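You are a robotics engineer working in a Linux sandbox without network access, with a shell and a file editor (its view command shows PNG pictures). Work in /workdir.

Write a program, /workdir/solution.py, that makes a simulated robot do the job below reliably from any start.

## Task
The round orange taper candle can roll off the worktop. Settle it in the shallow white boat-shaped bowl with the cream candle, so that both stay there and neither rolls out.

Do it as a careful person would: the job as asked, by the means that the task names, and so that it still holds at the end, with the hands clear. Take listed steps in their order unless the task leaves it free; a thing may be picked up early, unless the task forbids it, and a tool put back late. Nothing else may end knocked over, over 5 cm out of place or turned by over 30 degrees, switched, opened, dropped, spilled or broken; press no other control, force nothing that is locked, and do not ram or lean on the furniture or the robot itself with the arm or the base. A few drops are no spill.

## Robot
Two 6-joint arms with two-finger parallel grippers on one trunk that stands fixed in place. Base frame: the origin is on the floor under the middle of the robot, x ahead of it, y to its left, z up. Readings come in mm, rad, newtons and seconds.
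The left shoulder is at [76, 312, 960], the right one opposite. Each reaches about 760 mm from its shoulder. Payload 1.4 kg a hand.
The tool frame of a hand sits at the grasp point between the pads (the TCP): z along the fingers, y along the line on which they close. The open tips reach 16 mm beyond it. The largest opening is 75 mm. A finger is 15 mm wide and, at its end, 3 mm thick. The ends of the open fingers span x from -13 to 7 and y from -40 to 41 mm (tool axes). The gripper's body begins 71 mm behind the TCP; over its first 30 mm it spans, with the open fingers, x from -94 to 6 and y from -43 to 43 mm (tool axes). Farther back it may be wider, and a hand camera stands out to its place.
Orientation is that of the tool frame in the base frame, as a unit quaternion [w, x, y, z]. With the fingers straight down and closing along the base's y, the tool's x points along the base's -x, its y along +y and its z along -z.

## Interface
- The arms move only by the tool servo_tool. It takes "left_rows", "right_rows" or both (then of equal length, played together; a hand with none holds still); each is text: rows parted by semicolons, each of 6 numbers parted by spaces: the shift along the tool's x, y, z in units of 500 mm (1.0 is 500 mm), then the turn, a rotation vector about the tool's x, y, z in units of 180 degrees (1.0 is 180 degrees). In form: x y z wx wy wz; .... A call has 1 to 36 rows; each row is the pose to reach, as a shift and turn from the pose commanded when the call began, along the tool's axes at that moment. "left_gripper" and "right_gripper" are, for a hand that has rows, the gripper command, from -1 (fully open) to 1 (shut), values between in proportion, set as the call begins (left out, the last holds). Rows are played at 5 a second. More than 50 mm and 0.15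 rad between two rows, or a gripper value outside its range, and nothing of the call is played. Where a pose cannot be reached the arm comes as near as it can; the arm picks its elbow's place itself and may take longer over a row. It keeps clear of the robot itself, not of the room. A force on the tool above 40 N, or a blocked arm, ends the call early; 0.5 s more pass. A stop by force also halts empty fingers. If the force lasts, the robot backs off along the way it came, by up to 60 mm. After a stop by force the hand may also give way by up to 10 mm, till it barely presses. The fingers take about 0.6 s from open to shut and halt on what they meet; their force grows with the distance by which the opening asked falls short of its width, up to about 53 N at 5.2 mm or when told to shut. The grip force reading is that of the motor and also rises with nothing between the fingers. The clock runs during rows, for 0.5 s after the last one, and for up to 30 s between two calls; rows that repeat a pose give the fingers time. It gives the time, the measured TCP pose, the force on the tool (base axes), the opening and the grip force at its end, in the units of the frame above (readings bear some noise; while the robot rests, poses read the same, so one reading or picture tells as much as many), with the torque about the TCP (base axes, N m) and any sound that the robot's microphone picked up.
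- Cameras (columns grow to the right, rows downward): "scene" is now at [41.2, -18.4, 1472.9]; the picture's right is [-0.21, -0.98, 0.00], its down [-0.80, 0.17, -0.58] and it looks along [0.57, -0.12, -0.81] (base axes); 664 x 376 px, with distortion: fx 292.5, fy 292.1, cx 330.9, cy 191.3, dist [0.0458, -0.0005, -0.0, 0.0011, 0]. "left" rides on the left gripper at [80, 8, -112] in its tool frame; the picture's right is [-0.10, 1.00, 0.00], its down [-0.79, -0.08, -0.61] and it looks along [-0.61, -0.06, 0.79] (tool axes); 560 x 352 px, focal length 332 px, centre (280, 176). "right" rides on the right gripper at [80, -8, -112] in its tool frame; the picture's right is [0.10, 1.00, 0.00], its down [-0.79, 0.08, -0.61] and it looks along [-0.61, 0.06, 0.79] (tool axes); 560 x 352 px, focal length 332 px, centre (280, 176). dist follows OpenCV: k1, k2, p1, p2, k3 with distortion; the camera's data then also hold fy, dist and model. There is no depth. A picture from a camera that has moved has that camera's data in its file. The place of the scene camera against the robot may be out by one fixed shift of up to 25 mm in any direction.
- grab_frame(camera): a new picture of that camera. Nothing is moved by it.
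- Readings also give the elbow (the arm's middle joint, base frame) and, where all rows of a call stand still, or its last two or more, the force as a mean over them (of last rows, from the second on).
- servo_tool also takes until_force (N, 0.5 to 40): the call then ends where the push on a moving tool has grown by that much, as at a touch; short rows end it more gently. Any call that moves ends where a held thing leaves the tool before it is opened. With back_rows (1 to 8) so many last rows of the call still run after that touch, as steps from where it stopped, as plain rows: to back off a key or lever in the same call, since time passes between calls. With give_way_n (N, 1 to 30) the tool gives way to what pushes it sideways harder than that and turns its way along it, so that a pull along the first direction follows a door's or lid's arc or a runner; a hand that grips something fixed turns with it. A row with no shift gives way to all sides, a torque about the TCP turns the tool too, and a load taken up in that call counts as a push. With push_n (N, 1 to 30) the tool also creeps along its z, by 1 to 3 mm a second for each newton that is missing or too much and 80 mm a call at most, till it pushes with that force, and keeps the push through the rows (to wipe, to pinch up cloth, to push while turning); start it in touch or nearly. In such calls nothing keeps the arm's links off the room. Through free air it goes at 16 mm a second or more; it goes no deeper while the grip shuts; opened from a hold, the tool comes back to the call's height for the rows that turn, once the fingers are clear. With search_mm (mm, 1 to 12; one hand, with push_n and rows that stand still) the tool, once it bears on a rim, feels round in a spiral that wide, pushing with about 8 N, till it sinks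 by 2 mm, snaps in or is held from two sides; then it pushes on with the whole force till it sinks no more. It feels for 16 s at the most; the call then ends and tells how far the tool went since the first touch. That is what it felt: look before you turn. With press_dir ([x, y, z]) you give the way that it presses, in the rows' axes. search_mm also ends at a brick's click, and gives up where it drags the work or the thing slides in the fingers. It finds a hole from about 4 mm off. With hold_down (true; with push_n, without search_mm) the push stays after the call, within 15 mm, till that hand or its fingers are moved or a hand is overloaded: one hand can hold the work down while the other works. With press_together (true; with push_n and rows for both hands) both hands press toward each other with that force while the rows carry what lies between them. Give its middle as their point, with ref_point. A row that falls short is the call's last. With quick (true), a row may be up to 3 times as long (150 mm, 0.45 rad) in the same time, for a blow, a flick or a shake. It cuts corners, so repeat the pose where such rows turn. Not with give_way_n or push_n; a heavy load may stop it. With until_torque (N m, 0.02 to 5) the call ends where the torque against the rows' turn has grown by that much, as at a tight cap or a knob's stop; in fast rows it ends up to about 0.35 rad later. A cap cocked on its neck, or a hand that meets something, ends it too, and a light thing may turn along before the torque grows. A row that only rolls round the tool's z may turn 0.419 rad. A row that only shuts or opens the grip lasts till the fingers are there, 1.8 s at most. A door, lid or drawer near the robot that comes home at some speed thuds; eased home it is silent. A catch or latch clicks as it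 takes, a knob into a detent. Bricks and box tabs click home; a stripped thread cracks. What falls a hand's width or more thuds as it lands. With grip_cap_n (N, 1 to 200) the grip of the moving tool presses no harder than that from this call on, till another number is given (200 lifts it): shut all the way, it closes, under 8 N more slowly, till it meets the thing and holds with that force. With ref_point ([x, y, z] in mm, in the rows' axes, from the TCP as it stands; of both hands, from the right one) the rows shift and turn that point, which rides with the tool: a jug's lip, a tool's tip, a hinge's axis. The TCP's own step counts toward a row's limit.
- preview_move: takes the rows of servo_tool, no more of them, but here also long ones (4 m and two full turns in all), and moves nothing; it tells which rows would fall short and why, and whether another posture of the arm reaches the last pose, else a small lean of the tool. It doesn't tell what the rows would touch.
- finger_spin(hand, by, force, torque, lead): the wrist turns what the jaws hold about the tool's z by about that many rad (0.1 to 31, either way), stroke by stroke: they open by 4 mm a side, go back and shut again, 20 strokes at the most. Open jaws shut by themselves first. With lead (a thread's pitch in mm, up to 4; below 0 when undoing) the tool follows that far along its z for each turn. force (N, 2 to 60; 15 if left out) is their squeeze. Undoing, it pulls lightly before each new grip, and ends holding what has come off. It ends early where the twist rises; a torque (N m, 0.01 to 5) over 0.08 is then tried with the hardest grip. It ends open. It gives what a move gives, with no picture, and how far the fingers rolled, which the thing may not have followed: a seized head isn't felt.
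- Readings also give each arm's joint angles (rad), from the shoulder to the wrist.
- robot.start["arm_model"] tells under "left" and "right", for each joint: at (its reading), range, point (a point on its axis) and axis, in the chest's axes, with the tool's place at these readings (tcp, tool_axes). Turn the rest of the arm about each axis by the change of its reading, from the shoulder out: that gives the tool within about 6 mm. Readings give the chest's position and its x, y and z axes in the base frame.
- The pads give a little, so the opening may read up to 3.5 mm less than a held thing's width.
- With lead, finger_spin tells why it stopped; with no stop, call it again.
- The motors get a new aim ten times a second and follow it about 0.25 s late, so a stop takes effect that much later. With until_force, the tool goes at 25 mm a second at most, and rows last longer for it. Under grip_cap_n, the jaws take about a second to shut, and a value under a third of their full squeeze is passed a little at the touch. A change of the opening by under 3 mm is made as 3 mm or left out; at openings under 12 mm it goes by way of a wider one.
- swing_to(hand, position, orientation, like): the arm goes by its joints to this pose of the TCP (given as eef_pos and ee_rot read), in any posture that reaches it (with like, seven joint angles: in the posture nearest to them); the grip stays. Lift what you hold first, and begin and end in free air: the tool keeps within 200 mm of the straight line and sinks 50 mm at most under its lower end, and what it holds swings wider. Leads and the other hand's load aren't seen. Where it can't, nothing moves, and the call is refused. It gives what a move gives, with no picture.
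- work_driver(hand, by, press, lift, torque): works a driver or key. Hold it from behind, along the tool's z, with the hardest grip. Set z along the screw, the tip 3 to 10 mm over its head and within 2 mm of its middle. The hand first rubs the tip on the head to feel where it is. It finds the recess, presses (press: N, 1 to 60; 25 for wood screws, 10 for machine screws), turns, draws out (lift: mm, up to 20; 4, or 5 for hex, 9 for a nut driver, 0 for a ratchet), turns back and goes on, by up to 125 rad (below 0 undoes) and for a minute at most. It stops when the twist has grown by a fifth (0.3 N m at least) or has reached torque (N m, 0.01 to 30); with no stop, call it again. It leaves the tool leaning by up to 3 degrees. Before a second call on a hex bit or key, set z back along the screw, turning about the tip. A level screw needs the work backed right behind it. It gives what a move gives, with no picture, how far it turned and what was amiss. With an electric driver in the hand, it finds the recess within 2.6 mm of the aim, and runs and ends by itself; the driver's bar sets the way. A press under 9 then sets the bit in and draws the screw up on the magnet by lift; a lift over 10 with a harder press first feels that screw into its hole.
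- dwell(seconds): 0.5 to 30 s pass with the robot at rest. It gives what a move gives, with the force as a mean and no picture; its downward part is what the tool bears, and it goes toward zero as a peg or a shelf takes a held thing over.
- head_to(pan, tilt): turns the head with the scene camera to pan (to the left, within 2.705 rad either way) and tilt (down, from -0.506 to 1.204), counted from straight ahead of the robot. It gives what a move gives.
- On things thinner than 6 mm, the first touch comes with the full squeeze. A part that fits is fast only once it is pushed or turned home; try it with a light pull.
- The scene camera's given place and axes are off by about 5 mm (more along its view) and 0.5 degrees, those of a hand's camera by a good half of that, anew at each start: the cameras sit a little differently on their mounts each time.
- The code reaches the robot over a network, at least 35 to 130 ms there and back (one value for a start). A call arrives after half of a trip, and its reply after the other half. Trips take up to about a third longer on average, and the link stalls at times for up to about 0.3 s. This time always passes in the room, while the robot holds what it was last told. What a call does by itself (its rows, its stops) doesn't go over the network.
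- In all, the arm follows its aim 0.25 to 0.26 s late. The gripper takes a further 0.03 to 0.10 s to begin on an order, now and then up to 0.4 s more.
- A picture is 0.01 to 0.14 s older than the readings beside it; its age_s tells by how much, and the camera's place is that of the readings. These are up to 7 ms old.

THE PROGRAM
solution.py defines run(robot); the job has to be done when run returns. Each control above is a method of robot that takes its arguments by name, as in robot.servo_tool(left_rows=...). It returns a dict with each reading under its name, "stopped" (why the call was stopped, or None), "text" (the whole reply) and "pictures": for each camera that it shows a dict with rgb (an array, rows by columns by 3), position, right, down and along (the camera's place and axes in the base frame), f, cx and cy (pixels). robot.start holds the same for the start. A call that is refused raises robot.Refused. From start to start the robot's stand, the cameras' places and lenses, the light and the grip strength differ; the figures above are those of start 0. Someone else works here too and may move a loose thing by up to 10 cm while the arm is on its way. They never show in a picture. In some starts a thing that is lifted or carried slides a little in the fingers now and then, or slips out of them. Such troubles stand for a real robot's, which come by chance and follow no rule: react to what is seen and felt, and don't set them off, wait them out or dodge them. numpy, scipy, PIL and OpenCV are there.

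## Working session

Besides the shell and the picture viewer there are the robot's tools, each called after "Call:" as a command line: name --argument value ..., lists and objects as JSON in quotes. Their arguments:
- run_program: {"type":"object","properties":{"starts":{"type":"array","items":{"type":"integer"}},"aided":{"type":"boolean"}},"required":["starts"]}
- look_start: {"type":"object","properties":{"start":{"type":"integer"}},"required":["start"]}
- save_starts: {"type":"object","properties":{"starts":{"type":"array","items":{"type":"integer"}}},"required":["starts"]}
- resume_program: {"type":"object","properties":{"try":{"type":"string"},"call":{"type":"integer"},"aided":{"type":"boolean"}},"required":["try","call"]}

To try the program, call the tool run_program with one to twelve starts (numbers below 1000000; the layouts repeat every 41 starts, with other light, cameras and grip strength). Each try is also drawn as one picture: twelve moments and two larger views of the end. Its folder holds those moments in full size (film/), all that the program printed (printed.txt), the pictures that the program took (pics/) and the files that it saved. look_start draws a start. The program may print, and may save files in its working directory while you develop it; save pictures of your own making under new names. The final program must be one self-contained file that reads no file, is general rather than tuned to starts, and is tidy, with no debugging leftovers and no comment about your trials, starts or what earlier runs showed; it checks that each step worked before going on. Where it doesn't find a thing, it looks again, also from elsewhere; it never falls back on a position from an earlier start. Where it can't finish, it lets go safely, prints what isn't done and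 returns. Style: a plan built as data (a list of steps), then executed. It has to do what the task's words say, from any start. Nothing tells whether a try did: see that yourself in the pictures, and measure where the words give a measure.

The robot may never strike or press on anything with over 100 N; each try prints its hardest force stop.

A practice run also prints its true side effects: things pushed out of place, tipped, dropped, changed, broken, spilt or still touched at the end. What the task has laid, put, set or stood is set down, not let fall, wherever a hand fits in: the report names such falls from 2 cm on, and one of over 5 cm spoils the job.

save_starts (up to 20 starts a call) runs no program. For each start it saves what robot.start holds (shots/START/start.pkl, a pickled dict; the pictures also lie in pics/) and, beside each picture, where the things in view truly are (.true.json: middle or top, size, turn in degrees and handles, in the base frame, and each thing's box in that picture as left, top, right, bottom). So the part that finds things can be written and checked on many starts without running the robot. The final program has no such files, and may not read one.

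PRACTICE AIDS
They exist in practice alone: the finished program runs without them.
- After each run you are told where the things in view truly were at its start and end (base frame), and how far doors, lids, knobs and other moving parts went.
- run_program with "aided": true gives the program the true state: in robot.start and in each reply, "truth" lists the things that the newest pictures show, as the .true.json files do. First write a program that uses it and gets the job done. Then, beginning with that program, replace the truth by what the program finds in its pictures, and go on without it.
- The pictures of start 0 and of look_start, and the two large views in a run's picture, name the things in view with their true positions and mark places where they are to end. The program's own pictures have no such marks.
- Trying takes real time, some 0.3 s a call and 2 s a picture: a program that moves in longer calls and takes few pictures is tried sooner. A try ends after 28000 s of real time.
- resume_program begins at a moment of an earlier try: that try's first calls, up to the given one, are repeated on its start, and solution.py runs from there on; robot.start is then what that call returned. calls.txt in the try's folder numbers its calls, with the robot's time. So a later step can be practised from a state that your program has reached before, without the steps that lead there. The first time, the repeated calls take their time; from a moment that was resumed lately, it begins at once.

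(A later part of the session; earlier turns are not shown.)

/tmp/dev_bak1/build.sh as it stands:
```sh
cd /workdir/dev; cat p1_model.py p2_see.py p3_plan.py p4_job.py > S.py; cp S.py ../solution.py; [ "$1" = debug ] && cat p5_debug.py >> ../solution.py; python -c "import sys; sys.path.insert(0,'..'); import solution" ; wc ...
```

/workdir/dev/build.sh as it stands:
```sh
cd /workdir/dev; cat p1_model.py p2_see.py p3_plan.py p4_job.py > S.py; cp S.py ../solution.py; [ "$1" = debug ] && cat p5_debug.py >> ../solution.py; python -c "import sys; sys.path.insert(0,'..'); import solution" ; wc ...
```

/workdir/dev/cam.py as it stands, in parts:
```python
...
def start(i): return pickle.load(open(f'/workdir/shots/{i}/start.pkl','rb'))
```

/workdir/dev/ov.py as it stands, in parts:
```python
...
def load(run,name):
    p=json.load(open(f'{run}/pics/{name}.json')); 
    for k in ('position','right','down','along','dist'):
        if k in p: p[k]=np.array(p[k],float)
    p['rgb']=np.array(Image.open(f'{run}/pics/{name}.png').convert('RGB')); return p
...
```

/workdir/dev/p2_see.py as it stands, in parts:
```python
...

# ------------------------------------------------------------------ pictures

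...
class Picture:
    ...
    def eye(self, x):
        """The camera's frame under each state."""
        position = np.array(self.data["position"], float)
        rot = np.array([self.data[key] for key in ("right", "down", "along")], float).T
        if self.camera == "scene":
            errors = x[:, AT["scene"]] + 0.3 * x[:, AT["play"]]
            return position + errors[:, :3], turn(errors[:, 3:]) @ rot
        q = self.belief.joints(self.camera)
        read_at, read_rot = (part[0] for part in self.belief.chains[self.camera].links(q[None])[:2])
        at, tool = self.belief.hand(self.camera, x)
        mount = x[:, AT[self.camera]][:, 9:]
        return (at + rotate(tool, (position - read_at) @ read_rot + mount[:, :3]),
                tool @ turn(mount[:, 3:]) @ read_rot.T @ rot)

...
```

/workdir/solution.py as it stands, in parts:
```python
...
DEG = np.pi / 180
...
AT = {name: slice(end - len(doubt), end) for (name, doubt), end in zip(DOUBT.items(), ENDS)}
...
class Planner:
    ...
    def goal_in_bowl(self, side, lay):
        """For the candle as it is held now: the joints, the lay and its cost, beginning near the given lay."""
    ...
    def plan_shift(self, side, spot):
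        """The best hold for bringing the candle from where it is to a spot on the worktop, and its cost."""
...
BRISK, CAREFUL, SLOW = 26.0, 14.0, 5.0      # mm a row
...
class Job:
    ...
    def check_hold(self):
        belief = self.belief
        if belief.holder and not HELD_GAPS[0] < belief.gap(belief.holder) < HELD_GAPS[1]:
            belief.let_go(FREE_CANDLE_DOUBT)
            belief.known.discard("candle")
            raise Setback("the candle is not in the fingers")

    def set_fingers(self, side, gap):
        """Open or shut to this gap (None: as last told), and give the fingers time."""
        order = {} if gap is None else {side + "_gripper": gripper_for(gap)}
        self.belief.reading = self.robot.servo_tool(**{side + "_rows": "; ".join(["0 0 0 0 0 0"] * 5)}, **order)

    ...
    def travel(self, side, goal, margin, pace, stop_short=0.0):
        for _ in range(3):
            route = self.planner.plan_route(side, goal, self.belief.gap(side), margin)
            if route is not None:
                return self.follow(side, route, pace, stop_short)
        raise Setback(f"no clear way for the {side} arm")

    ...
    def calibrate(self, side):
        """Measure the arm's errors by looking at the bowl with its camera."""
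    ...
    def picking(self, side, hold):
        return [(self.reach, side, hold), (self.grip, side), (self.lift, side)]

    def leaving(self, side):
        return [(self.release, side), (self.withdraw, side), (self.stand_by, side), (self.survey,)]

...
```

```bash
cd /workdir/dev && python - <<'E'
import pickle
keys={i:tuple(round(v) for v in pickle.load(open(f'../shots/{i}/start.pkl','rb'))['right_eef_pos']) for i in range(40)}
print(len(set(keys.values())))
open('p6_faults.py','w').write('''

# ---- FAULTS (debug only)
_KEYS = %r
''' % keys + '''
_SCEN = %s
_F = {}
def _once(cls, name, tag, before=None, after=None):
    f = getattr(cls, name)
    def g(self, *a, **k):
        s = _F.get('s'); hit = s and s[0] == tag
        if hit and before: _F['s'] = None; print('FAULT', s); before(self, s, *a)
        r = f(self, *a, **k)
        if hit and after: _F['s'] = None; print('FAULT', s); after(self, s, *a)
        return r
    setattr(cls, name, g)
def _shift_candle(j, s, *a): j.belief.mean[AT['candle']] += [s[1], s[2], 0, s[3] * DEG, 0]
def _shift_bowl(j, s, *a): j.belief.mean[AT['bowl']] += [s[1], s[2], s[3] * DEG]
def _drop(j, s, side, *a):
    j.set_fingers(side, 35); j.set_fingers(side, 0); j.check_hold()
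def _drop_on_way(j, s, side, lay):
    j.travel(side, j.planner.goal_in_bowl(side, lay)[0], 28, CAREFUL, s[1]); _drop(j, s, side)
def _displace(j, s, side):
    b, p = j.belief, j.planner
    spot = np.array([s[1], s[2], s[3] * DEG]); mover = s[4]
    if mover not in j.calibrated: j.calibrate(mover)
    for f, *a in j.picking(mover, p.plan_shift(mover, spot)[0]) + [(j.lower_onto_worktop, mover, spot)] + j.leaving(mover): f(*a)
    j.calibrated = {side}; print('DISPLACED')
_once(Job, 'reach', 'candle', before=_shift_candle)
_once(Job, 'lower_into_bowl', 'bowl', before=_shift_bowl)
_once(Job, 'lift', 'drop', after=_drop)
_once(Job, 'lower_into_bowl', 'way', before=_drop_on_way)
_once(Job, 'calibrate', 'displace', after=_displace)
_run2 = run
def run(robot):
    p = np.array(robot.start['right_eef_pos'])
    i = min(_KEYS, key=lambda k: np.linalg.norm(p - _KEYS[k])); _F['s'] = _SCEN.get(i); print('scenario', i, _F['s'])
    _run2(robot)
''' % 'SCENARIOS')
E
cat > fault.sh <<'E'
cd /workdir/dev; sh build.sh debug; python - "$1" <<'P'
import sys
open('../solution.py','a').write(open('p6_faults.py').read().replace('SCENARIOS',sys.argv[1]))
P
python -c "import sys; sys.path.insert(0,'..'); import solution"; rm -rf ../__pycache__
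E
sh fault.sh "{17:('candle',30,90,15),16:('candle',-20,-45,-20),19:('bowl',-40,70,10),20:('bowl',-25,25,0),21:('drop',),22:('way',110),23:('way',260),25:('displace',110,640,200,'left'),26:('displace',170,470,140,'right')}"
```

```text
26
1394 S.py
```

```bash
cd /workdir/dev && python - <<'E'
import pickle,re,numpy as np
def key(s): return tuple(round(float(v),1) for v in [*s['right_eef_pos'],*s['left_eef_pos'],*s['pictures']['scene']['position'],s['pictures']['scene']['f']])
keys={i:key(pickle.load(open(f'../shots/{i}/start.pkl','rb'))) for i in range(40)}
K=np.array(list(keys.values())); D=np.linalg.norm(K[:,None]-K,axis=2)+1e3*np.eye(40); print(np.sort(D.min(1))[:8])
s=open('p6_faults.py').read()
s=re.sub(r'_KEYS = .*','_KEYS = %r'%keys,s)
s=s.replace("p = np.array(robot.start['right_eef_pos'])","s = robot.start; p = np.array([*s['right_eef_pos'],*s['left_eef_pos'],*s['pictures']['scene']['position'],s['pictures']['scene']['f']])")
open('p6_faults.py','w').write(s)
E
sh fault.sh "{17:('candle',30,90,15),16:('candle',-20,-45,-20),19:('bowl',-40,70,10),20:('bowl',-25,25,0),21:('drop',),22:('way',110),23:('way',260),25:('displace',110,640,200,'left'),26:('displace',170,470,140,'right')}"
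```

```text
[7.36410212 7.36410212 8.14555093 8.14555093 8.20304821 8.20304821
 8.58894638 8.59127464]
1394 S.py
```

Call:
run_program --starts '[17,16,19,20,21,22,23,25,26]' --aided true

```text
start 17: the program ran to its end; ended at 162 s after 61 calls; force stops 0; side effects: none; picture: runs/011_start17/film.png
truly, at the start (base frame, mm): taper candle middle [475.0, 49.0, 929.0], turned -90.0 degrees; boat-shaped fruit bowl middle [635.0, -208.0, 967.0], turned -128.0 degrees; taper candle middle [584.0, -230.0, 986.0], turned -85.0 degrees; right oven door middle [405.0, -731.0, 823.0], turned to 0.0 degrees (shut 0.0, open 105.0)
truly, at the end (base frame, mm): taper candle middle [656.0, -214.0, 971.0], turned 151.0 degrees; boat-shaped fruit bowl middle [635.0, -205.0, 967.0], turned -131.0 degrees; taper candle middle [583.0, -225.0, 986.0], turned -86.0 degrees
truly, parts that move: right oven door turns from 0 (shut) to 105 (open) degrees: 0 at the start, 0 to 0 on the way, 0 at the end; compact oven door turns from 0 (shut) to 105 (open) degrees: 0 at the start, 0 to 0 on the way, 0 at the end
'F', [-3.2, -2.1, 6.4], 'gap', 17.9) (0.0s)
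    send (3, 'err', array([-0.2, -0.4, 11. ]), 'F', [-1.7, -1.7, 10.3], 'gap', 17.9) (0.0s)
   #19 scene t=139 bo:37/0.86 ca:16/1.00 cr:41/1.00 wo:25/1.00 h [925.2] bowl [ 637.  -204.6   51.2] cand [ 669.8 -216.9  983.4 -125.5   -5.4] inbowl [  11.   -33.2   58.2 -176.7   -5.4] hold [ 35.7   0.1 -14.1   0.3 -37.3]  TRUE [670, -218, 984]-45/97 [635, -205, 967]-131/0 [583, -225, 986]-87/66
   #20 right t=139 bo!:16/0.31 ca:25/1.00 cr:21/0.81 wo!:0/0.00 h [925.2] bowl [ 636.8 -204.7   51.2] cand [ 670.9 -216.4  983.2 -125.    -6.4] inbowl [  12.3  -33.9   58.  -176.2   -6.4] hold [ 35.1  -0.1 -13.    0.4 -36.3]  TRUE [670, -218, 984]-45/97 [635, -205, 967]-131/0 [583, -225, 986]-87/66
release right
open_up right
    set_fingers (('right', 32.0), 31.7, 0.2) (0.0s)
withdraw right
    send (3, 'err', array([-0.1, -0.1, -3.9]), 'F', [2.3, 0.3, -0.1], 'gap', 31.7) (0.0s)
    send (3, 'err', array([-0.2,  0.8, -4.1]), 'F', [6.1, -0.6, 0.2], 'gap', 31.7) (0.0s)
    send (3, 'err', array([-0.6, -0.5, -2.9]), 'F', [4.2, -0.2, -1.2], 'gap', 31.7) (0.0s)
    send (15, 'err', array([1.7, 1. , 2.9]), 'F', [0.4, -0.1, -1.9], 'gap', 31.7) (0.0s)
stand_by right
    plan_route [25. 40. 61. 65. 65. 65. 62. 57. 51. 45. 41. 38. 43. 54. 65. 65.] (1.8s)
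    send (17, 'err', array([-4.3,  1.5,  4.5]), 'F', [2.2, 1.0, 2.5], 'gap', 31.7) (0.0s)
survey
   #21 scene t=156 bo:59/0.98 ca:62/1.00 cr:43/0.95 wo:41/1.00 h [925.4] bowl [ 634.7 -203.8   51. ] cand [ 671.2 -216.5  959.6 -123.7   -4. ] inbowl [  13.1  -36.3   34.1 -174.7   -4. ]   TRUE [656, -214, 971]151/93 [635, -205, 967]-131/0 [583, -225, 986]-86/66
   #22 right t=156 bo:56/0.96 ca:64/0.98 cr:48/0.92 wo:17/1.00 h [925.1] bowl [ 640.3 -204.2   50.5] cand [ 661.1 -213.9  970.2 -124.8   -2.8] inbowl [   5.7  -22.2   45.1 -175.3   -2.8]   TRUE [656, -214, 971]151/93 [635, -205, 967]-131/0 [583, -225, 986]-86/66
stays_at_rest
   #23 scene t=161 bo:60/0.95 ca:60/0.98 cr:43/0.95 wo:41/1.00 h [925.2] bowl [ 640.5 -204.    50.4] cand [ 661.2 -214.2  970.8 -124.9   -2.8] inbowl [   5.3  -22.5   45.5 -175.4   -2.8]   TRUE [656, -214, 971]151/93 [635, -205, 967]-131/0 [583, -225, 986]-86/66
   #24 right t=161 bo:56/0.95 ca:63/0.98 cr:48/0.73 wo:17/1.00 h [925.4] bowl [ 640.8 -203.9   50. ] cand [ 660.3 -214.2  971.4 -124.8   -2.9] inbowl [   4.7  -21.6   45.9 -174.8   -2.9]   TRUE [656, -214, 971]151/93 [635, -205, 967]-131/0 [583, -225, 986]-86/66
Done: both candles lie at rest in the bowl.

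start 16: the program ran to its end; ended at 170 s after 61 calls; force stops 0; side effects: none; picture: runs/011_start16/film.png
truly, at the start (base frame, mm): taper candle middle [475.0, 99.0, 929.0], turned -90.0 degrees; boat-shaped fruit bowl middle [635.0, -158.0, 967.0], turned -128.0 degrees; taper candle middle [584.0, -180.0, 986.0], turned -85.0 degrees; right oven door middle [405.0, -681.0, 823.0], turned to 0.0 degrees (shut 0.0, open 105.0)
truly, at the end (base frame, mm): taper candle middle [657.0, -166.0, 972.0], turned -34.0 degrees; boat-shaped fruit bowl middle [635.0, -157.0, 967.0], turned -129.0 degrees; taper candle middle [584.0, -179.0, 986.0], turned -85.0 degrees
truly, parts that move: right oven door turns from 0 (shut) to 105 (open) degrees: 0 at the start, 0 to 0 on the way, 0 at the end; compact oven door turns from 0 (shut) to 105 (open) degrees: 0 at the start, 0 to 0 on the way, 0 at the end
), 'F', [-10.3, -3.0, -1.5], 'gap', 17.8) (0.0s)
    send (3, 'err', array([0.2, 0.1, 3.8]), 'F', [2.8, 0.6, 5.6], 'gap', 17.8) (0.0s)
    send (3, 'err', array([-0.1,  0. ,  4. ]), 'F', [-3.5, -1.8, 3.4], 'gap', 17.8) (0.0s)
   #21 scene t=148 bo:37/0.92 ca:18/0.94 cr:28/1.00 wo:25/1.00 h [927.1] bowl [ 634.2 -155.1   51.7] cand [ 653.6 -162.2  984.7 -122.2    2.6] inbowl [   6.4  -19.6   57.6 -173.9    2.6] hold [ 28.   -0.  -12.4   0.2 -39.9]  TRUE [657, -163, 982]-30/89 [635, -158, 967]-128/0 [584, -179, 986]-85/66
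   #22 right t=148 bo:18/0.89 ca:28/1.00 cr:17/0.76 wo!:0/0.00 h [927.2] bowl [ 634.2 -155.    51.7] cand [ 654.3 -162.3  985.  -121.9    1.9] inbowl [   6.7  -20.3   57.9 -173.5    1.9] hold [ 28.1  -0.6 -11.6   0.4 -39.1]  TRUE [657, -164, 981]-30/89 [635, -158, 967]-128/0 [584, -179, 986]-85/66
release right
open_up right
    set_fingers (('right', 32.0), 31.9, 0.1) (0.0s)
withdraw right
    send (3, 'err', array([ 0.1,  0.4, -5.7]), 'F', [13.4, 3.2, 2.6], 'gap', 31.9) (0.0s)
    send (3, 'err', array([ 0.6,  0.1, -6.1]), 'F', [0.7, 0.7, -1.8], 'gap', 31.9) (0.0s)
    send (15, 'err', array([ 0.1,  0.5, -0.3]), 'F', [5.3, 0.2, 1.0], 'gap', 31.9) (0.0s)
stand_by right
    plan_route [30. 46. 60. 65. 65. 65. 63. 54. 45. 38. 40. 39. 41. 48. 57. 65.] (2.1s)
    send (16, 'err', array([-3.2,  3. ,  6.6]), 'F', [-0.2, 1.8, 0.8], 'gap', 31.9) (0.0s)
survey
   #23 scene t=164 bo:58/0.97 ca:58/1.00 cr:42/0.93 wo:36/1.00 h [927.2] bowl [ 634.2 -154.5   51.7] cand [ 655.5 -163.   974.5 -124.5    0.3] inbowl [   6.5  -22.    47.3 -176.1    0.3]   TRUE [657, -166, 972]-34/92 [635, -157, 967]-129/0 [584, -179, 986]-85/66
   #24 right t=164 bo:54/0.96 ca:60/0.98 cr:48/0.83 wo:18/1.00 h [927.4] bowl [ 634.9 -154.    51.5] cand [ 654.5 -164.2  975.3 -122.1   -1.9] inbowl [   4.2  -21.7   47.9 -173.6   -1.9]   TRUE [657, -166, 972]-34/92 [635, -157, 967]-129/0 [584, -179, 986]-85/66
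stays_at_rest
   #25 scene t=169 bo:58/0.97 ca:58/1.00 cr:42/0.93 wo:36/1.00 h [927.4] bowl [ 635.  -153.9   51.5] cand [ 654.2 -164.6  975.2 -122.1   -1.9] inbowl [   3.6  -21.7   47.8 -173.6   -1.9]   TRUE [657, -166, 972]-34/92 [635, -157, 967]-129/0 [584, -179, 986]-85/66
   #26 right t=169 bo:54/0.96 ca:60/0.98 cr:48/0.81 wo:17/1.00 h [927.6] bowl [ 634.9 -153.9   51.3] cand [ 654.2 -164.6  975.5 -122.    -2.1] inbowl [   3.7  -21.7   47.8 -173.3   -2.1]   TRUE [657, -166, 972]-34/92 [635, -157, 967]-129/0 [584, -179, 986]-85/66
Done: both candles lie at rest in the bowl.

start 19: the program ran to its end; ended at 176 s after 60 calls; force stops 0; side effects: none; picture: runs/011_start19/film.png
truly, at the start (base frame, mm): taper candle middle [475.0, 49.0, 929.0], turned -90.0 degrees; boat-shaped fruit bowl middle [635.0, -208.0, 967.0], turned -128.0 degrees; taper candle middle [584.0, -230.0, 986.0], turned -85.0 degrees; right oven door middle [405.0, -731.0, 823.0], turned to 0.0 degrees (shut 0.0, open 105.0)
truly, at the end (base frame, mm): taper candle middle [652.0, -183.0, 980.0], turned -55.0 degrees; boat-shaped fruit bowl middle [633.0, -207.0, 967.0], turned -126.0 degrees; taper candle middle [588.0, -236.0, 985.0], turned -81.0 degrees
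truly, parts that move: right oven door turns from 0 (shut) to 105 (open) degrees: 0 at the start, 0 to 0 on the way, 0 at the end
   TRUE [652, -183, 980]-55/111 [633, -207, 967]-126/0 [588, -236, 985]-81/66
   #24 right t=149 bo:46/0.98 ca:33/0.88 cr!:59/0.03 wo:17/1.00 h [929.7] bowl [ 623.  -199.5   53.5] cand [ 694.4 -148.9  938.3 -152.2   -1.4] inbowl [ 83.1 -27.3   8.6 154.3  -1.4]   TRUE [652, -183, 980]-55/111 [633, -207, 967]-126/0 [588, -236, 985]-81/66
survey
   #25 scene t=149 bo:57/0.95 ca:64/0.88 cr:48/1.00 wo:43/1.00 h [929.8] bowl [ 623.  -199.4   53.5] cand [ 605.3 -176.1 1002.8 -173.    15.8] inbowl [  8.3  28.   73.  133.4  15.8]   TRUE [652, -183, 980]-55/111 [633, -207, 967]-126/0 [588, -236, 985]-81/66
   #26 right t=149 bo:46/0.93 ca:33/0.91 cr!:58/0.03 wo:17/1.00 h [929.8] bowl [ 622.9 -199.4   53.5] cand [ 693.2 -149.2  938.4 -152.2   -1.4] inbowl [ 82.2 -26.6   8.6 154.3  -1.4]   TRUE [652, -183, 980]-55/111 [633, -207, 967]-126/0 [588, -236, 985]-81/66
stays_at_rest
   #27 scene t=165 bo:57/0.95 ca:64/0.88 cr:53/0.94 wo:43/1.00 h [929.9] bowl [ 622.8 -199.4   53.5] cand [ 600.9 -176.4 1004.4 -174.5   17.8] inbowl [  5.5  31.3  74.6 132.   17.8]   TRUE [652, -183, 980]-55/111 [633, -207, 967]-126/0 [588, -236, 985]-81/66
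   #28 right t=165 bo:46/0.96 ca:64/0.88 cr!:58/0.02 wo:17/1.00 h [929.9] bowl [ 621.4 -199.9   53.4] cand [ 639.5 -177.  1000.9 -150.5  -11.2] inbowl [ 29.1  -0.8  71.  156.1 -11.2]   TRUE [652, -183, 980]-55/111 [633, -207, 967]-126/0 [588, -236, 985]-81/66
survey
   #29 scene t=165 bo:57/0.96 ca:56/0.95 cr:52/0.94 wo:43/1.00 h [929.9] bowl [ 620.6 -200.2   53.4] cand [ 641.  -175.7  987.9 -151.6  -16.8] inbowl [ 31.8  -1.8  58.  155.  -16.8]   TRUE [652, -183, 980]-55/111 [633, -207, 967]-126/0 [588, -236, 985]-81/66
   #30 right t=165 bo:45/0.96 ca:61/0.89 cr!:58/0.03 wo:17/1.00 h [929.7] bowl [ 620.9 -200.1   53.4] cand [ 642.2 -175.7  987.2 -150.5  -17.9] inbowl [ 32.3  -2.6  57.5 156.1 -17.9]   TRUE [652, -183, 980]-55/111 [633, -207, 967]-126/0 [588, -236, 985]-81/66
stays_at_rest
   #31 scene t=175 bo:57/0.95 ca:56/0.98 cr:56/0.93 wo:43/1.00 h [929.7] bowl [ 620.9 -200.1   53.4] cand [ 640.9 -176.3  986.3 -151.1  -18.4] inbowl [ 31.   -1.9  56.6 155.4 -18.4]   TRUE [652, -183, 980]-55/111 [633, -207, 967]-126/0 [588, -236, 985]-81/66
   #32 right t=175 bo:46/0.96 ca:61/0.85 cr!:58/0.00 wo:17/1.00 h [929.6] bowl [ 621.1 -200.    53.4] cand [ 641.8 -176.   986.2 -150.5  -18.8] inbowl [ 31.6  -2.3  56.6 156.1 -18.8]   TRUE [652, -183, 980]-55/111 [633, -207, 967]-126/0 [588, -236, 985]-81/66
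Done: both candles lie at rest in the bowl.

start 20: the program ran to its end; ended at 130 s after 51 calls; force stops 0; side effects: none; picture: runs/011_start20/film.png
truly, at the start (base frame, mm): taper candle middle [475.0, 99.0, 929.0], turned -90.0 degrees; boat-shaped fruit bowl middle [635.0, -158.0, 967.0], turned -128.0 degrees; taper candle middle [584.0, -180.0, 986.0], turned -85.0 degrees; right oven door middle [405.0, -681.0, 823.0], turned to 0.0 degrees (shut 0.0, open 105.0)
truly, at the end (base frame, mm): taper candle middle [657.0, -165.0, 972.0], turned -36.0 degrees; boat-shaped fruit bowl middle [635.0, -157.0, 967.0], turned -129.0 degrees; taper candle middle [583.0, -178.0, 986.0], turned -86.0 degrees; compact oven door middle [405.0, -680.0, 1370.0], turned to 0.0 degrees (shut 0.0, open 105.0)
truly, parts that move: right oven door turns from 0 (shut) to 105 (open) degrees: 0 at the start, 0 to 0 on the way, 0 at the end; compact oven door turns from 0 (shut) to 105 (open) degrees: 0 at the start, 0 to 0 on the way, 0 at the end
4.9]), 'F', [-6.8, -1.1, -0.8], 'gap', 18.1) (0.0s)
    send (3, 'err', array([0.8, 0.2, 6.1]), 'F', [-7.5, -1.8, -0.4], 'gap', 18.1) (0.0s)
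    send (3, 'err', array([-0.1, -0.1,  4.9]), 'F', [-9.3, -1.8, 0.1], 'gap', 18.1) (0.0s)
   #15 scene t=107 bo:38/0.92 ca:18/1.00 cr:40/1.00 wo:25/1.00 h [923.6] bowl [ 634.4 -156.1   54.7] cand [ 662.1 -161.5  981.  -120.2   -1. ] inbowl [  11.6  -25.7   57.5 -174.8   -1. ] hold [ 28.3  -2.1 -14.9   0.4 -39.2]  TRUE [662, -163, 983]-32/91 [635, -157, 967]-129/0 [583, -178, 986]-86/66
   #16 right t=107 bo:17/0.59 ca:27/1.00 cr:17/1.00 wo!:0/0.00 h [923.8] bowl [ 634.7 -155.7   54.7] cand [ 662.  -161.4  981.4 -119.9   -1.5] inbowl [  11.1  -25.6   57.6 -174.6   -1.5] hold [ 27.9  -1.9 -14.6   0.3 -38.9]  TRUE [662, -163, 983]-32/91 [635, -157, 967]-129/0 [583, -178, 986]-86/66
release right
open_up right
    set_fingers (('right', 32.0), 32.2, 0.4) (0.0s)
withdraw right
    send (3, 'err', array([ 0.6,  2.3, -8.6]), 'F', [4.9, 0.6, 1.1], 'gap', 32.2) (0.0s)
    send (3, 'err', array([ 0.3, -1.1, -6.1]), 'F', [7.2, 2.5, 1.8], 'gap', 32.2) (0.0s)
    send (15, 'err', array([2.1, 0.9, 1. ]), 'F', [4.9, 0.2, 1.4], 'gap', 32.2) (0.0s)
stand_by right
    plan_route [31. 41. 54. 62. 62. 64. 58. 51. 42. 37. 46. 45. 48. 53. 62. 65.] (2.0s)
    send (17, 'err', array([-2.7,  0. ,  5. ]), 'F', [1.3, 1.5, 3.6], 'gap', 32.2) (0.0s)
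survey
   #17 scene t=124 bo:58/0.98 ca:58/1.00 cr:45/1.00 wo:36/1.00 h [923.7] bowl [ 637.3 -155.5   54.1] cand [ 655.5 -163.5  973.8 -122.2   -1.8] inbowl [   4.1  -19.4   50.1 -176.3   -1.8]   TRUE [657, -165, 972]-36/93 [635, -157, 967]-129/0 [583, -178, 986]-86/66
   #18 right t=124 bo:55/0.96 ca:64/0.98 cr:47/0.83 wo:19/0.95 h [924.3] bowl [ 637.2 -154.2   52.8] cand [ 656.1 -163.9  973.1 -121.8   -2.4] inbowl [   3.7  -20.9   48.8 -174.6   -2.4]   TRUE [657, -165, 972]-36/93 [635, -157, 967]-129/0 [583, -178, 986]-86/66
stays_at_rest
   #19 scene t=129 bo:58/0.98 ca:58/1.00 cr:46/0.98 wo:36/1.00 h [924.4] bowl [ 637.3 -154.2   52.7] cand [ 656.4 -163.6  973.  -121.7   -2.4] inbowl [   4.   -21.    48.7 -174.5   -2.4]   TRUE [657, -165, 972]-36/93 [635, -157, 967]-129/0 [583, -178, 986]-86/66
   #20 right t=129 bo:55/0.98 ca:64/1.00 cr:48/0.75 wo:19/0.95 h [924.8] bowl [ 637.1 -153.7   52.2] cand [ 656.1 -163.9  973.2 -121.8   -2.7] inbowl [   3.6  -21.3   48.4 -173.9   -2.7]   TRUE [657, -165, 972]-36/93 [635, -157, 967]-129/0 [583, -178, 986]-86/66
Done: both candles lie at rest in the bowl.

start 21: the program ran to its end; ended at 199 s after 77 calls; force stops 0; side effects: none; picture: runs/011_start21/film.png
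truly, at the start (base frame, mm): taper candle middle [475.0, 49.0, 929.0], turned -90.0 degrees; boat-shaped fruit bowl middle [635.0, -208.0, 967.0], turned -128.0 degrees; taper candle middle [584.0, -230.0, 986.0], turned -85.0 degrees; right oven door middle [405.0, -731.0, 823.0], turned to 0.0 degrees (shut 0.0, open 105.0)
truly, at the end (base frame, mm): taper candle middle [658.0, -215.0, 972.0], turned -36.0 degrees; boat-shaped fruit bowl middle [635.0, -208.0, 967.0], turned -128.0 degrees; taper candle middle [584.0, -230.0, 986.0], turned -85.0 degrees
truly, parts that move: right oven door turns from 0 (shut) to 105 (open) degrees: 0 at the start, 0 to 0 on the way, 0 at the end
'F', [-1.9, 1.8, 0.5], 'gap', 17.6) (0.0s)
    send (3, 'err', array([ 0. , -0.9,  5.3]), 'F', [-8.3, -1.6, -0.4], 'gap', 17.6) (0.0s)
    send (3, 'err', array([-0.2,  1.7,  5.5]), 'F', [-8.7, -2.9, 0.7], 'gap', 17.6) (0.0s)
   #25 scene t=178 bo:36/0.89 ca!:2/0.50 cr:17/1.00 wo:25/1.00 h [926.5] bowl [ 639.3 -202.2   51.4] cand [ 667.9 -209.4  979.  -120.2   -4.1] inbowl [  12.2  -26.8   52.5 -171.6   -4.1] hold [ 34.8   0.4 -15.    0.2 -36.7]  TRUE [665, -216, 979]-38/94 [635, -208, 967]-128/0 [584, -230, 986]-85/66
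   #26 right t=178 bo:17/1.00 ca:25/1.00 cr:21/0.81 wo!:0/0.00 h [926.8] bowl [ 639.9 -201.9   51.4] cand [ 667.4 -210.3  981.3 -119.9   -3.9] inbowl [  10.6  -26.8   54.6 -171.3   -3.9] hold [ 35.2  -0.2 -14.5   0.2 -36.7]  TRUE [665, -217, 979]-38/94 [635, -208, 967]-128/0 [584, -230, 986]-85/66
release right
open_up right
    set_fingers (('right', 32.0), 31.7, 0.1) (0.0s)
withdraw right
    send (3, 'err', array([ 0.7,  0.2, -4.1]), 'F', [-0.7, -0.1, 0.7], 'gap', 31.7) (0.0s)
    send (3, 'err', array([ 0.3,  0.4, -3.9]), 'F', [2.7, -0.2, 0.3], 'gap', 31.7) (0.0s)
    send (15, 'err', array([ 3.7, -1.4, -0.6]), 'F', [7.1, 0.0, 0.9], 'gap', 31.7) (0.0s)
stand_by right
    plan_route [20. 34. 51. 64. 64. 62. 57. 51. 45. 39. 42. 39. 42. 49. 58. 65.] (1.8s)
    send (16, 'err', array([-2.3,  3.4,  5.3]), 'F', [1.2, 0.6, 2.5], 'gap', 31.7) (0.0s)
survey
   #27 scene t=194 bo:62/0.92 ca:64/0.97 cr:43/0.98 wo:43/1.00 h [926.7] bowl [ 641.1 -201.8   51.4] cand [ 664.  -211.2  972.8 -123.4   -3.9] inbowl [   6.9  -23.8   46.2 -174.8   -3.9]   TRUE [658, -215, 972]-36/94 [635, -208, 967]-128/0 [584, -230, 986]-85/66
   #28 right t=194 bo:55/0.96 ca:64/1.00 cr:48/0.79 wo:17/1.00 h [926.8] bowl [ 642.1 -201.7   51.3] cand [ 662.2 -211.6  974.3 -122.9   -4.4] inbowl [   4.8  -21.8   47.5 -174.2   -4.4]   TRUE [658, -215, 972]-36/94 [635, -208, 967]-128/0 [584, -230, 986]-85/66
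stays_at_rest
   #29 scene t=199 bo:62/0.90 ca:64/0.98 cr:43/1.00 wo:44/1.00 h [926.7] bowl [ 642.2 -201.6   51.3] cand [ 662.7 -211.1  974.1 -123.    -4.4] inbowl [   5.4  -22.    47.4 -174.3   -4.4]   TRUE [658, -215, 972]-36/94 [635, -208, 967]-128/0 [584, -230, 986]-85/66
   #30 right t=199 bo:55/0.95 ca:64/1.00 cr:47/0.83 wo:17/1.00 h [926.8] bowl [ 642.2 -201.6   51.2] cand [ 662.1 -211.6  974.2 -123.    -4.4] inbowl [   4.7  -21.8   47.4 -174.2   -4.4]   TRUE [658, -215, 972]-36/94 [635, -208, 967]-128/0 [584, -230, 986]-85/66
Done: both candles lie at rest in the bowl.

start 22: the program ran to its end; ended at 120 s after 42 calls; force stops 0; side effects: candle was dropped, not set down; taper candle was let fall 8 cm into its place; picture: runs/011_start22/film.png
truly, at the start (base frame, mm): taper candle middle [475.0, 99.0, 929.0], turned -90.0 degrees; boat-shaped fruit bowl middle [635.0, -158.0, 967.0], turned -128.0 degrees; taper candle middle [584.0, -180.0, 986.0], turned -85.0 degrees; right oven door middle [405.0, -681.0, 823.0], turned to 0.0 degrees (shut 0.0, open 105.0)
truly, at the end (base frame, mm): taper candle middle [650.0, -195.0, 981.0], turned 137.0 degrees; boat-shaped fruit bowl middle [635.0, -158.0, 967.0], turned -128.0 degrees; taper candle middle [584.0, -180.0, 986.0], turned -82.0 degrees
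truly, parts that move: right oven door turns from 0 (shut) to 105 (open) degrees: 0 at the start, 0 to 0 on the way, 0 at the end
964.6 -179.5   -0.6] inbowl [ 89.  286.8  38.1 128.3  -0.6] hold [ 27.1  -0.8 -10.5   0.4 -40. ]  TRUE [468, 92, 959]-90/91 [635, -158, 967]-128/0 [584, -180, 986]-85/66
FAULT ('way', 110)
    goal_in_bowl (array([ 17.1,  49. ,  44. ,  41. ,  84.4, -47.5]), array([   6.1,  -15.8,   54. , -173.8,    3.5,   28.5]), np.float64(0.1)) (0.9s)
    plan_route [29. 43. 57. 64. 48. 39. 27. 26. 27. 18. 48. 38. 31. 28. 16.  3.] (2.4s)
    send (27, 'err', array([-2.4, -1.3, -8.4]), 'F', [5.0, 2.8, 2.3], 'gap', 18.0) (0.0s)
    set_fingers (('right', 35), 35.0, 0.1) (0.0s)
    set_fingers (('right', 0), 0.0, 40.0) (0.0s)
Setback: the candle is not in the fingers
open_up right
    set_fingers (('right', 32.0), 32.0, 0.1) (0.0s)
withdraw right
    send (3, 'err', array([ 1.1, -0.8,  2.1]), 'F', [5.7, 2.0, 3.0], 'gap', 32.0) (0.0s)
    send (3, 'err', array([-0.1, -0.3, -5.6]), 'F', [3.4, 2.4, 1.7], 'gap', 32.0) (0.0s)
    send (3, 'err', array([-0.4,  0.3,  5.3]), 'F', [-7.0, -1.1, -5.2], 'gap', 32.0) (0.0s)
    send (3, 'err', array([-0. , -0.6,  1.8]), 'F', [-7.0, -2.0, -4.0], 'gap', 32.0) (0.0s)
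    send (15, 'err', array([ 0.9,  1.2, -1.3]), 'F', [4.3, 1.1, 1.3], 'gap', 32.0) (0.0s)
stand_by right
    plan_route [59. 58. 57. 56. 54. 54. 45. 40. 41. 47. 56. 60. 64. 65. 65. 65.] (1.5s)
    send (13, 'err', array([-3.5, -0.7,  2.8]), 'F', [1.5, 0.6, 4.1], 'gap', 32.0) (0.0s)
survey
   #13 scene t=113 bo:60/0.97 ca:53/1.00 cr:50/0.92 wo:38/1.00 h [926.6] bowl [ 632.3 -152.9   52.1] cand [ 637.3 -190.7  991.  -120.5   20.1] inbowl [ -26.7  -27.2   64.4 -172.6   20.1]   TRUE [650, -195, 981]137/71 [635, -158, 967]-128/0 [584, -180, 986]-82/65
   #14 right t=113 bo:55/0.95 ca:55/1.00 cr:51/0.86 wo:18/1.00 h [927.] bowl [ 631.1 -153.2   51.9] cand [ 639.2 -191.2  989.  -120.7   20.3] inbowl [ -24.9  -29.8   61.9 -172.6   20.3]   TRUE [650, -195, 981]137/71 [635, -158, 967]-128/0 [584, -180, 986]-82/65
stays_at_rest
   #15 scene t=119 bo:61/0.98 ca:54/1.00 cr:50/0.92 wo:39/1.00 h [927.1] bowl [ 631.  -153.1   51.9] cand [ 639.2 -191.2  988.7 -120.6   20.2] inbowl [ -24.9  -29.9   61.6 -172.6   20.2]   TRUE [650, -195, 981]137/71 [635, -158, 967]-128/0 [584, -180, 986]-82/65
   #16 right t=119 bo:54/0.96 ca:55/1.00 cr:52/0.88 wo:18/1.00 h [927.2] bowl [ 630.9 -153.    51.8] cand [ 639.6 -191.3  988.4 -120.3   20. ] inbowl [ -24.8  -30.6   61.2 -172.1   20. ]   TRUE [650, -195, 981]137/71 [635, -158, 967]-128/0 [584, -180, 986]-82/65
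Done: both candles lie at rest in the bowl.

start 23: the program ran to its end; ended at 609 s after 268 calls; force stops 0; side effects: candle on the floor; picture: runs/011_start23/film.png
truly, at the start (base frame, mm): taper candle middle [475.0, 99.0, 929.0], turned -90.0 degrees; boat-shaped fruit bowl middle [635.0, -158.0, 967.0], turned -128.0 degrees; taper candle middle [584.0, -180.0, 986.0], turned -85.0 degrees; right oven door middle [405.0, -681.0, 823.0], turned to 0.0 degrees (shut 0.0, open 105.0)
truly, at the end (base frame, mm): taper candle middle [231.0, 339.0, 10.0], turned -50.0 degrees; boat-shaped fruit bowl middle [635.0, -158.0, 967.0], turned -128.0 degrees; taper candle middle [584.0, -180.0, 986.0], turned -85.0 degrees
truly, parts that move: right oven door turns from 0 (shut) to 105 (open) degrees: 0 at the start, 0 to 0 on the way, 0 at the end
-157.4,    2.1,   63.9]), np.float64(8040.2), 'J', array([ 0.9, -1.3, -0.4,  0.6,  0.7, -1. ])) (11.2s)
    plan_bowl (('right', False), array([ 26.4,   0. ,  -5. ,   0. , -29.8]), array([  18.2,  -26.1,   48.4, -174.6,  -11.5,   31.2]), np.float64(-0.3), 'J', array([ 0.9, -1.3, -0.4,  0.6,  0.7, -1. ])) (8.4s)
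    plan_spot [  87.8  300.5 -158.9] (1.2s)
    plan_shift ('right', array([ 54.9,   0. , -14.8,   0. , -24.2]), np.float64(8231.5)) (1.8s)
    plan_shift ('left', array([ 73.5,   0. , -34.8,   0. , -31.5]), np.float64(7408.3)) (1.8s)
Setback: the candle or the bowl is out of reach
survey
   #156 scene t=458 bo:56/0.95 ca!:0/0.00 cr:64/0.98 wo:38/1.00 h [931.1] bowl [ 628.2 -150.5   51.1] cand [3612.6 1355.3  939.8   21.    -1.2] inbowl [ 3045.1 -1379.      8.6   -30.1    -1.2]   TRUE [231, 339, 10]-50/92 [635, -158, 967]-128/0 [584, -180, 986]-85/66
   #157 right t=458 bo:55/0.96 ca:64/0.84 cr:64/0.94 wo:16/1.00 h [931.1] bowl [ 628.3 -150.3   51.2] cand [3607.2 1353.   939.8   21.    -1.1] inbowl [ 3038.6 -1378.6     8.7   -30.1    -1.1]   TRUE [231, 339, 10]-50/92 [635, -158, 967]-128/0 [584, -180, 986]-85/66
    plan_bowl (('right', True), array([131.4,   0. , -17.1,   0. , -11.3]), array([   6.6,   -0.3,   65.7, -143.1,   -3.1,   49.1]), np.float64(7989.2), 'J', array([ 0.9, -1.3, -0.3,  0.6,  0.7, -1. ])) (14.4s)
    plan_bowl (('right', False), array([ 26.7,   0. ,  -6.1,   0. , -31.5]), array([  17.1,  -24.8,   48.8, -169.9,   -7.5,   32.5]), np.float64(-0.2), 'J', array([ 0.9, -1.3, -0.3,  0.6,  0.7, -1. ])) (9.5s)
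    plan_spot [ 93.9 305.1 201.4] (1.0s)
    plan_shift ('right', array([ 35.2,   0. ,  -4.9,   0. , -22.8]), np.float64(8244.9)) (1.6s)
    plan_shift ('left', array([ 65.4,   0. , -25.4,   0. , -28.5]), np.float64(7430.6)) (1.6s)
Setback: the candle or the bowl is out of reach
survey
   #158 scene t=458 bo:56/0.95 ca!:0/0.00 cr:64/0.98 wo:38/1.00 h [931.1] bowl [ 628.4 -150.4   51.2] cand [3607.1 1352.8  939.8   21.    -1.1] inbowl [ 3038.9 -1377.7     8.7   -30.1    -1.1]   TRUE [231, 339, 10]-50/92 [635, -158, 967]-128/0 [584, -180, 986]-85/66
   #159 right t=458 bo:56/0.96 ca:64/0.78 cr:64/0.92 wo:16/1.00 h [931.1] bowl [ 628.6 -150.2   51.2] cand [3601.9 1350.9  939.8   21.2   -1. ] inbowl [ 3033.  -1376.5     8.7   -30.     -1. ]   TRUE [231, 339, 10]-50/92 [635, -158, 967]-128/0 [584, -180, 986]-85/66
Not done: the orange candle is not known to rest in the bowl with the cream one (the candle or the bowl is out of reach).

start 25: the program ran to its end; ended at 441 s after 76 calls; force stops 0; side effects: none; picture: runs/011_start25/film.png
truly, at the start (base frame, mm): taper candle middle [475.0, 99.0, 929.0], turned -90.0 degrees; boat-shaped fruit bowl middle [635.0, -158.0, 967.0], turned -128.0 degrees; taper candle middle [584.0, -180.0, 986.0], turned -85.0 degrees; right oven door middle [405.0, -681.0, 823.0], turned to 0.0 degrees (shut 0.0, open 105.0)
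truly, at the end (base frame, mm): taper candle middle [514.0, 312.0, 930.0], turned -71.0 degrees; boat-shaped fruit bowl middle [635.0, -158.0, 967.0], turned -128.0 degrees; potted fern middle [729.0, 79.0, 1096.0], turned -90.0 degrees; taper candle middle [584.0, -180.0, 986.0], turned -85.0 degrees; ribbed plant pot middle [760.0, 33.0, 995.0], turned -90.0 degrees
truly, parts that move: right oven door turns from 0 (shut) to 105 (open) degrees: 0 at the start, 0 to 0 on the way, 0 at the end
/1.00 wo!:10/0.10 h [928.1] bowl [ 634.4 -153.3   51.8] cand [ 511.1  311.   940.9 -160.    -2. ] inbowl [288.4 384.3  12.7 148.3  -2. ]   TRUE [514, 312, 930]-71/92 [635, -158, 967]-128/0 [584, -180, 986]-85/66
    plan_bowl (('right', True), array([-27.2,   0. ,  29.7,   0. , -35.4]), array([   1.1,  -30.1,   67.7, -186.7,    0.1,   24.3]), np.float64(244.9), 'J', array([ 0.1, -0.2, -0.1, -2.2,  0.2, -4.5])) (14.7s)
    plan_bowl (('right', False), array([ 30.4,   0. ,  -9.1,   0. , -32.5]), array([  13.7,  -26.2,   47.4, -172.4,   -6.8,   34.4]), np.float64(-0.3), 'J', array([ 0.1, -0.2, -0.1, -2.2,  0.2, -4.5])) (8.7s)
    plan_spot [ 75.  246.9 215.9] (0.9s)
    plan_shift ('right', array([-79.4,   0. ,  46.9,   0. , -24.9]), np.float64(231.4)) (1.5s)
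    plan_shift ('left', array([ 45.5,   0. , -27.7,   0. , -40. ]), np.float64(39.3)) (1.5s)
Setback: the candle or the bowl is out of reach
survey
   #49 scene t=133 bo:57/0.98 ca:64/0.98 cr:64/0.97 wo:34/1.00 h [928.1] bowl [ 634.4 -153.3   51.7] cand [ 510.9  310.9  941.1 -160.    -1.9] inbowl [288.  384.5  13.  148.3  -1.9]   TRUE [514, 312, 930]-71/92 [635, -158, 967]-128/0 [584, -180, 986]-85/66
   #50 right t=133 bo:60/0.97 ca!:7/0.86 cr:64/0.88 wo!:11/1.00 h [928.2] bowl [ 634.5 -153.3   51.7] cand [ 510.9  310.9  941.2 -160.    -2. ] inbowl [287.8 384.7  13.  148.3  -2. ]   TRUE [514, 312, 930]-71/92 [635, -158, 967]-128/0 [584, -180, 986]-85/66
   #51 left t=133 bo:41/1.00 ca!:0/0.00 cr:46/1.00 wo!:11/0.27 h [928.2] bowl [ 634.5 -153.3   51.7] cand [ 510.9  310.9  941.2 -160.    -2. ] inbowl [287.9 384.6  13.  148.3  -2. ]   TRUE [514, 312, 930]-71/92 [635, -158, 967]-128/0 [584, -180, 986]-85/66
    plan_bowl (('right', True), array([-27.6,   0. ,  29.8,   0. , -35.2]), array([ -7.3, -29.3,  53.8, 173.7,  -3.1,  13.9]), np.float64(250.0), 'J', array([ 0.1, -0.2, -0.1, -2.2,  0.2, -4.5])) (12.2s)
    plan_bowl (('right', False), array([ 27.2,   0. ,  -5.2,   0. , -29.4]), array([  17.6,  -25.1,   48.4, -170.6,   -8.6,   38.4]), np.float64(-0.3), 'J', array([ 0.1, -0.2, -0.1, -2.2,  0.2, -4.5])) (10.1s)
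    plan_spot [ 75.  245.6 216.3] (1.0s)
    plan_shift ('right', array([-79.4,   0. ,  47. ,   0. , -25. ]), np.float64(230.2)) (1.7s)
    plan_shift ('left', array([ 47.3,   0. , -26.9,   0. , -38.2]), np.float64(39.4)) (1.6s)
Setback: the candle or the bowl is out of reach
Not done: the orange candle is not known to rest in the bowl with the cream one (the candle or the bowl is out of reach).

start 26: the program ran to its end; ended at 428 s after 69 calls; force stops 0; side effects: none; picture: runs/011_start26/film.png
truly, at the start (base frame, mm): taper candle middle [475.0, 99.0, 929.0], turned -90.0 degrees; boat-shaped fruit bowl middle [635.0, -158.0, 967.0], turned -128.0 degrees; taper candle middle [584.0, -180.0, 986.0], turned -85.0 degrees; right oven door middle [405.0, -681.0, 823.0], turned to 0.0 degrees (shut 0.0, open 105.0)
truly, at the end (base frame, mm): taper candle middle [549.0, 116.0, 929.0], turned -131.0 degrees; boat-shaped fruit bowl middle [635.0, -158.0, 967.0], turned -128.0 degrees; potted fern middle [729.0, 79.0, 1096.0], turned -90.0 degrees; taper candle middle [584.0, -180.0, 986.0], turned -85.0 degrees; ribbed plant pot middle [760.0, 33.0, 995.0], turned -90.0 degrees; white bottle vase middle [935.0, -114.0, 1092.0], turned -90.0 degrees; compact oven door middle [405.0, -680.0, 1370.0], turned to 0.0 degrees (shut 0.0, open 105.0)
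truly, parts that move: right oven door turns from 0 (shut) to 105 (open) degrees: 0 at the start, 0 to 0 on the way, 0 at the end; compact oven door turns from 0 (shut) to 105 (open) degrees: 0 at the start, 0 to 0 on the way, 0 at the end
6 ca!:0/0.00 cr:64/0.98 wo!:16/0.44 h [930.5] bowl [ 631.7 -156.2   51.1] cand [544.1 114.  941.8 140.6  -0.2] inbowl [155.2 237.8  11.3  89.5  -0.2]   TRUE [549, 116, 929]-131/92 [635, -158, 967]-128/0 [584, -180, 986]-85/66
    plan_bowl (('right', True), array([ 62.3,   0. , -35.9,   0. , -36.6]), array([ -4.3, -28.5,  59.8, 182.5,  -5.8,  39.7]), np.float64(236.8), 'J', array([ 0.1, -0.7, -0.1, -0.2,  1.4,  4.8])) (14.7s)
    plan_bowl (('right', False), array([ 30.3,   0. ,  -8.4,   0. , -31.6]), array([  14.3,  -26.3,   47.5, -172. ,   -6.9,   35.2]), np.float64(-0.3), 'J', array([ 0.1, -0.7, -0.1, -0.2,  1.4,  4.8])) (9.4s)
    plan_spot [ 75.  242.7 217.1] (1.0s)
    plan_shift ('right', array([-82.4,   0. ,  36.9,   0. , -18.3]), np.float64(238.5)) (1.5s)
    plan_shift ('left', array([ 41.1,   0. , -24.1,   0. , -40. ]), np.float64(40.2)) (1.6s)
Setback: the candle or the bowl is out of reach
survey
   #46 scene t=125 bo:46/0.98 ca:63/0.98 cr:64/0.98 wo:41/1.00 h [930.5] bowl [ 631.7 -156.2   51.1] cand [543.6 114.2 941.8 140.5  -0.2] inbowl [155.  238.4  11.3  89.4  -0.2]   TRUE [549, 116, 929]-131/92 [635, -158, 967]-128/0 [584, -180, 986]-85/66
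   #47 right t=125 bo:59/0.97 ca:33/0.97 cr:64/0.95 wo:19/1.00 h [930.6] bowl [ 631.7 -156.2   51. ] cand [544.1 114.  941.9 140.6  -0.2] inbowl [154.8 238.1  11.3  89.6  -0.2]   TRUE [549, 116, 929]-131/92 [635, -158, 967]-128/0 [584, -180, 986]-85/66
   #48 left t=125 bo:54/0.96 ca!:0/0.00 cr:64/0.97 wo!:16/0.44 h [930.6] bowl [ 631.6 -156.2   51. ] cand [544.  114.  941.9 140.6  -0.2] inbowl [155.  238.   11.3  89.5  -0.2]   TRUE [549, 116, 929]-131/92 [635, -158, 967]-128/0 [584, -180, 986]-85/66
    plan_bowl (('right', True), array([-15.4,   0. ,  13.6,   0. , -15.3]), array([   0.6,  -23.1,   67.7, -166.4,   -2.1,   44.4]), np.float64(214.7), 'J', array([ 0.1, -0.8, -0.1, -0.2,  1.4,  4.8])) (11.2s)
    plan_bowl (('right', False), array([ 25.9,   0. ,  -5. ,   0. , -30.3]), array([  17.2,  -25.1,   48.6, -170.2,   -8.1,   32.7]), np.float64(-0.3), 'J', array([ 0.1, -0.8, -0.1, -0.2,  1.4,  4.8])) (8.6s)
    plan_spot [ 75.  242.7 217.1] (1.1s)
    plan_shift ('right', array([-82.4,   0. ,  36.8,   0. , -18.3]), np.float64(238.3)) (1.8s)
    plan_shift ('left', array([ 41.1,   0. , -24.1,   0. , -40. ]), np.float64(40.2)) (1.7s)
Setback: the candle or the bowl is out of reach
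Not done: the orange candle is not known to rest in the bowl with the cream one (the candle or the bowl is out of reach).
```

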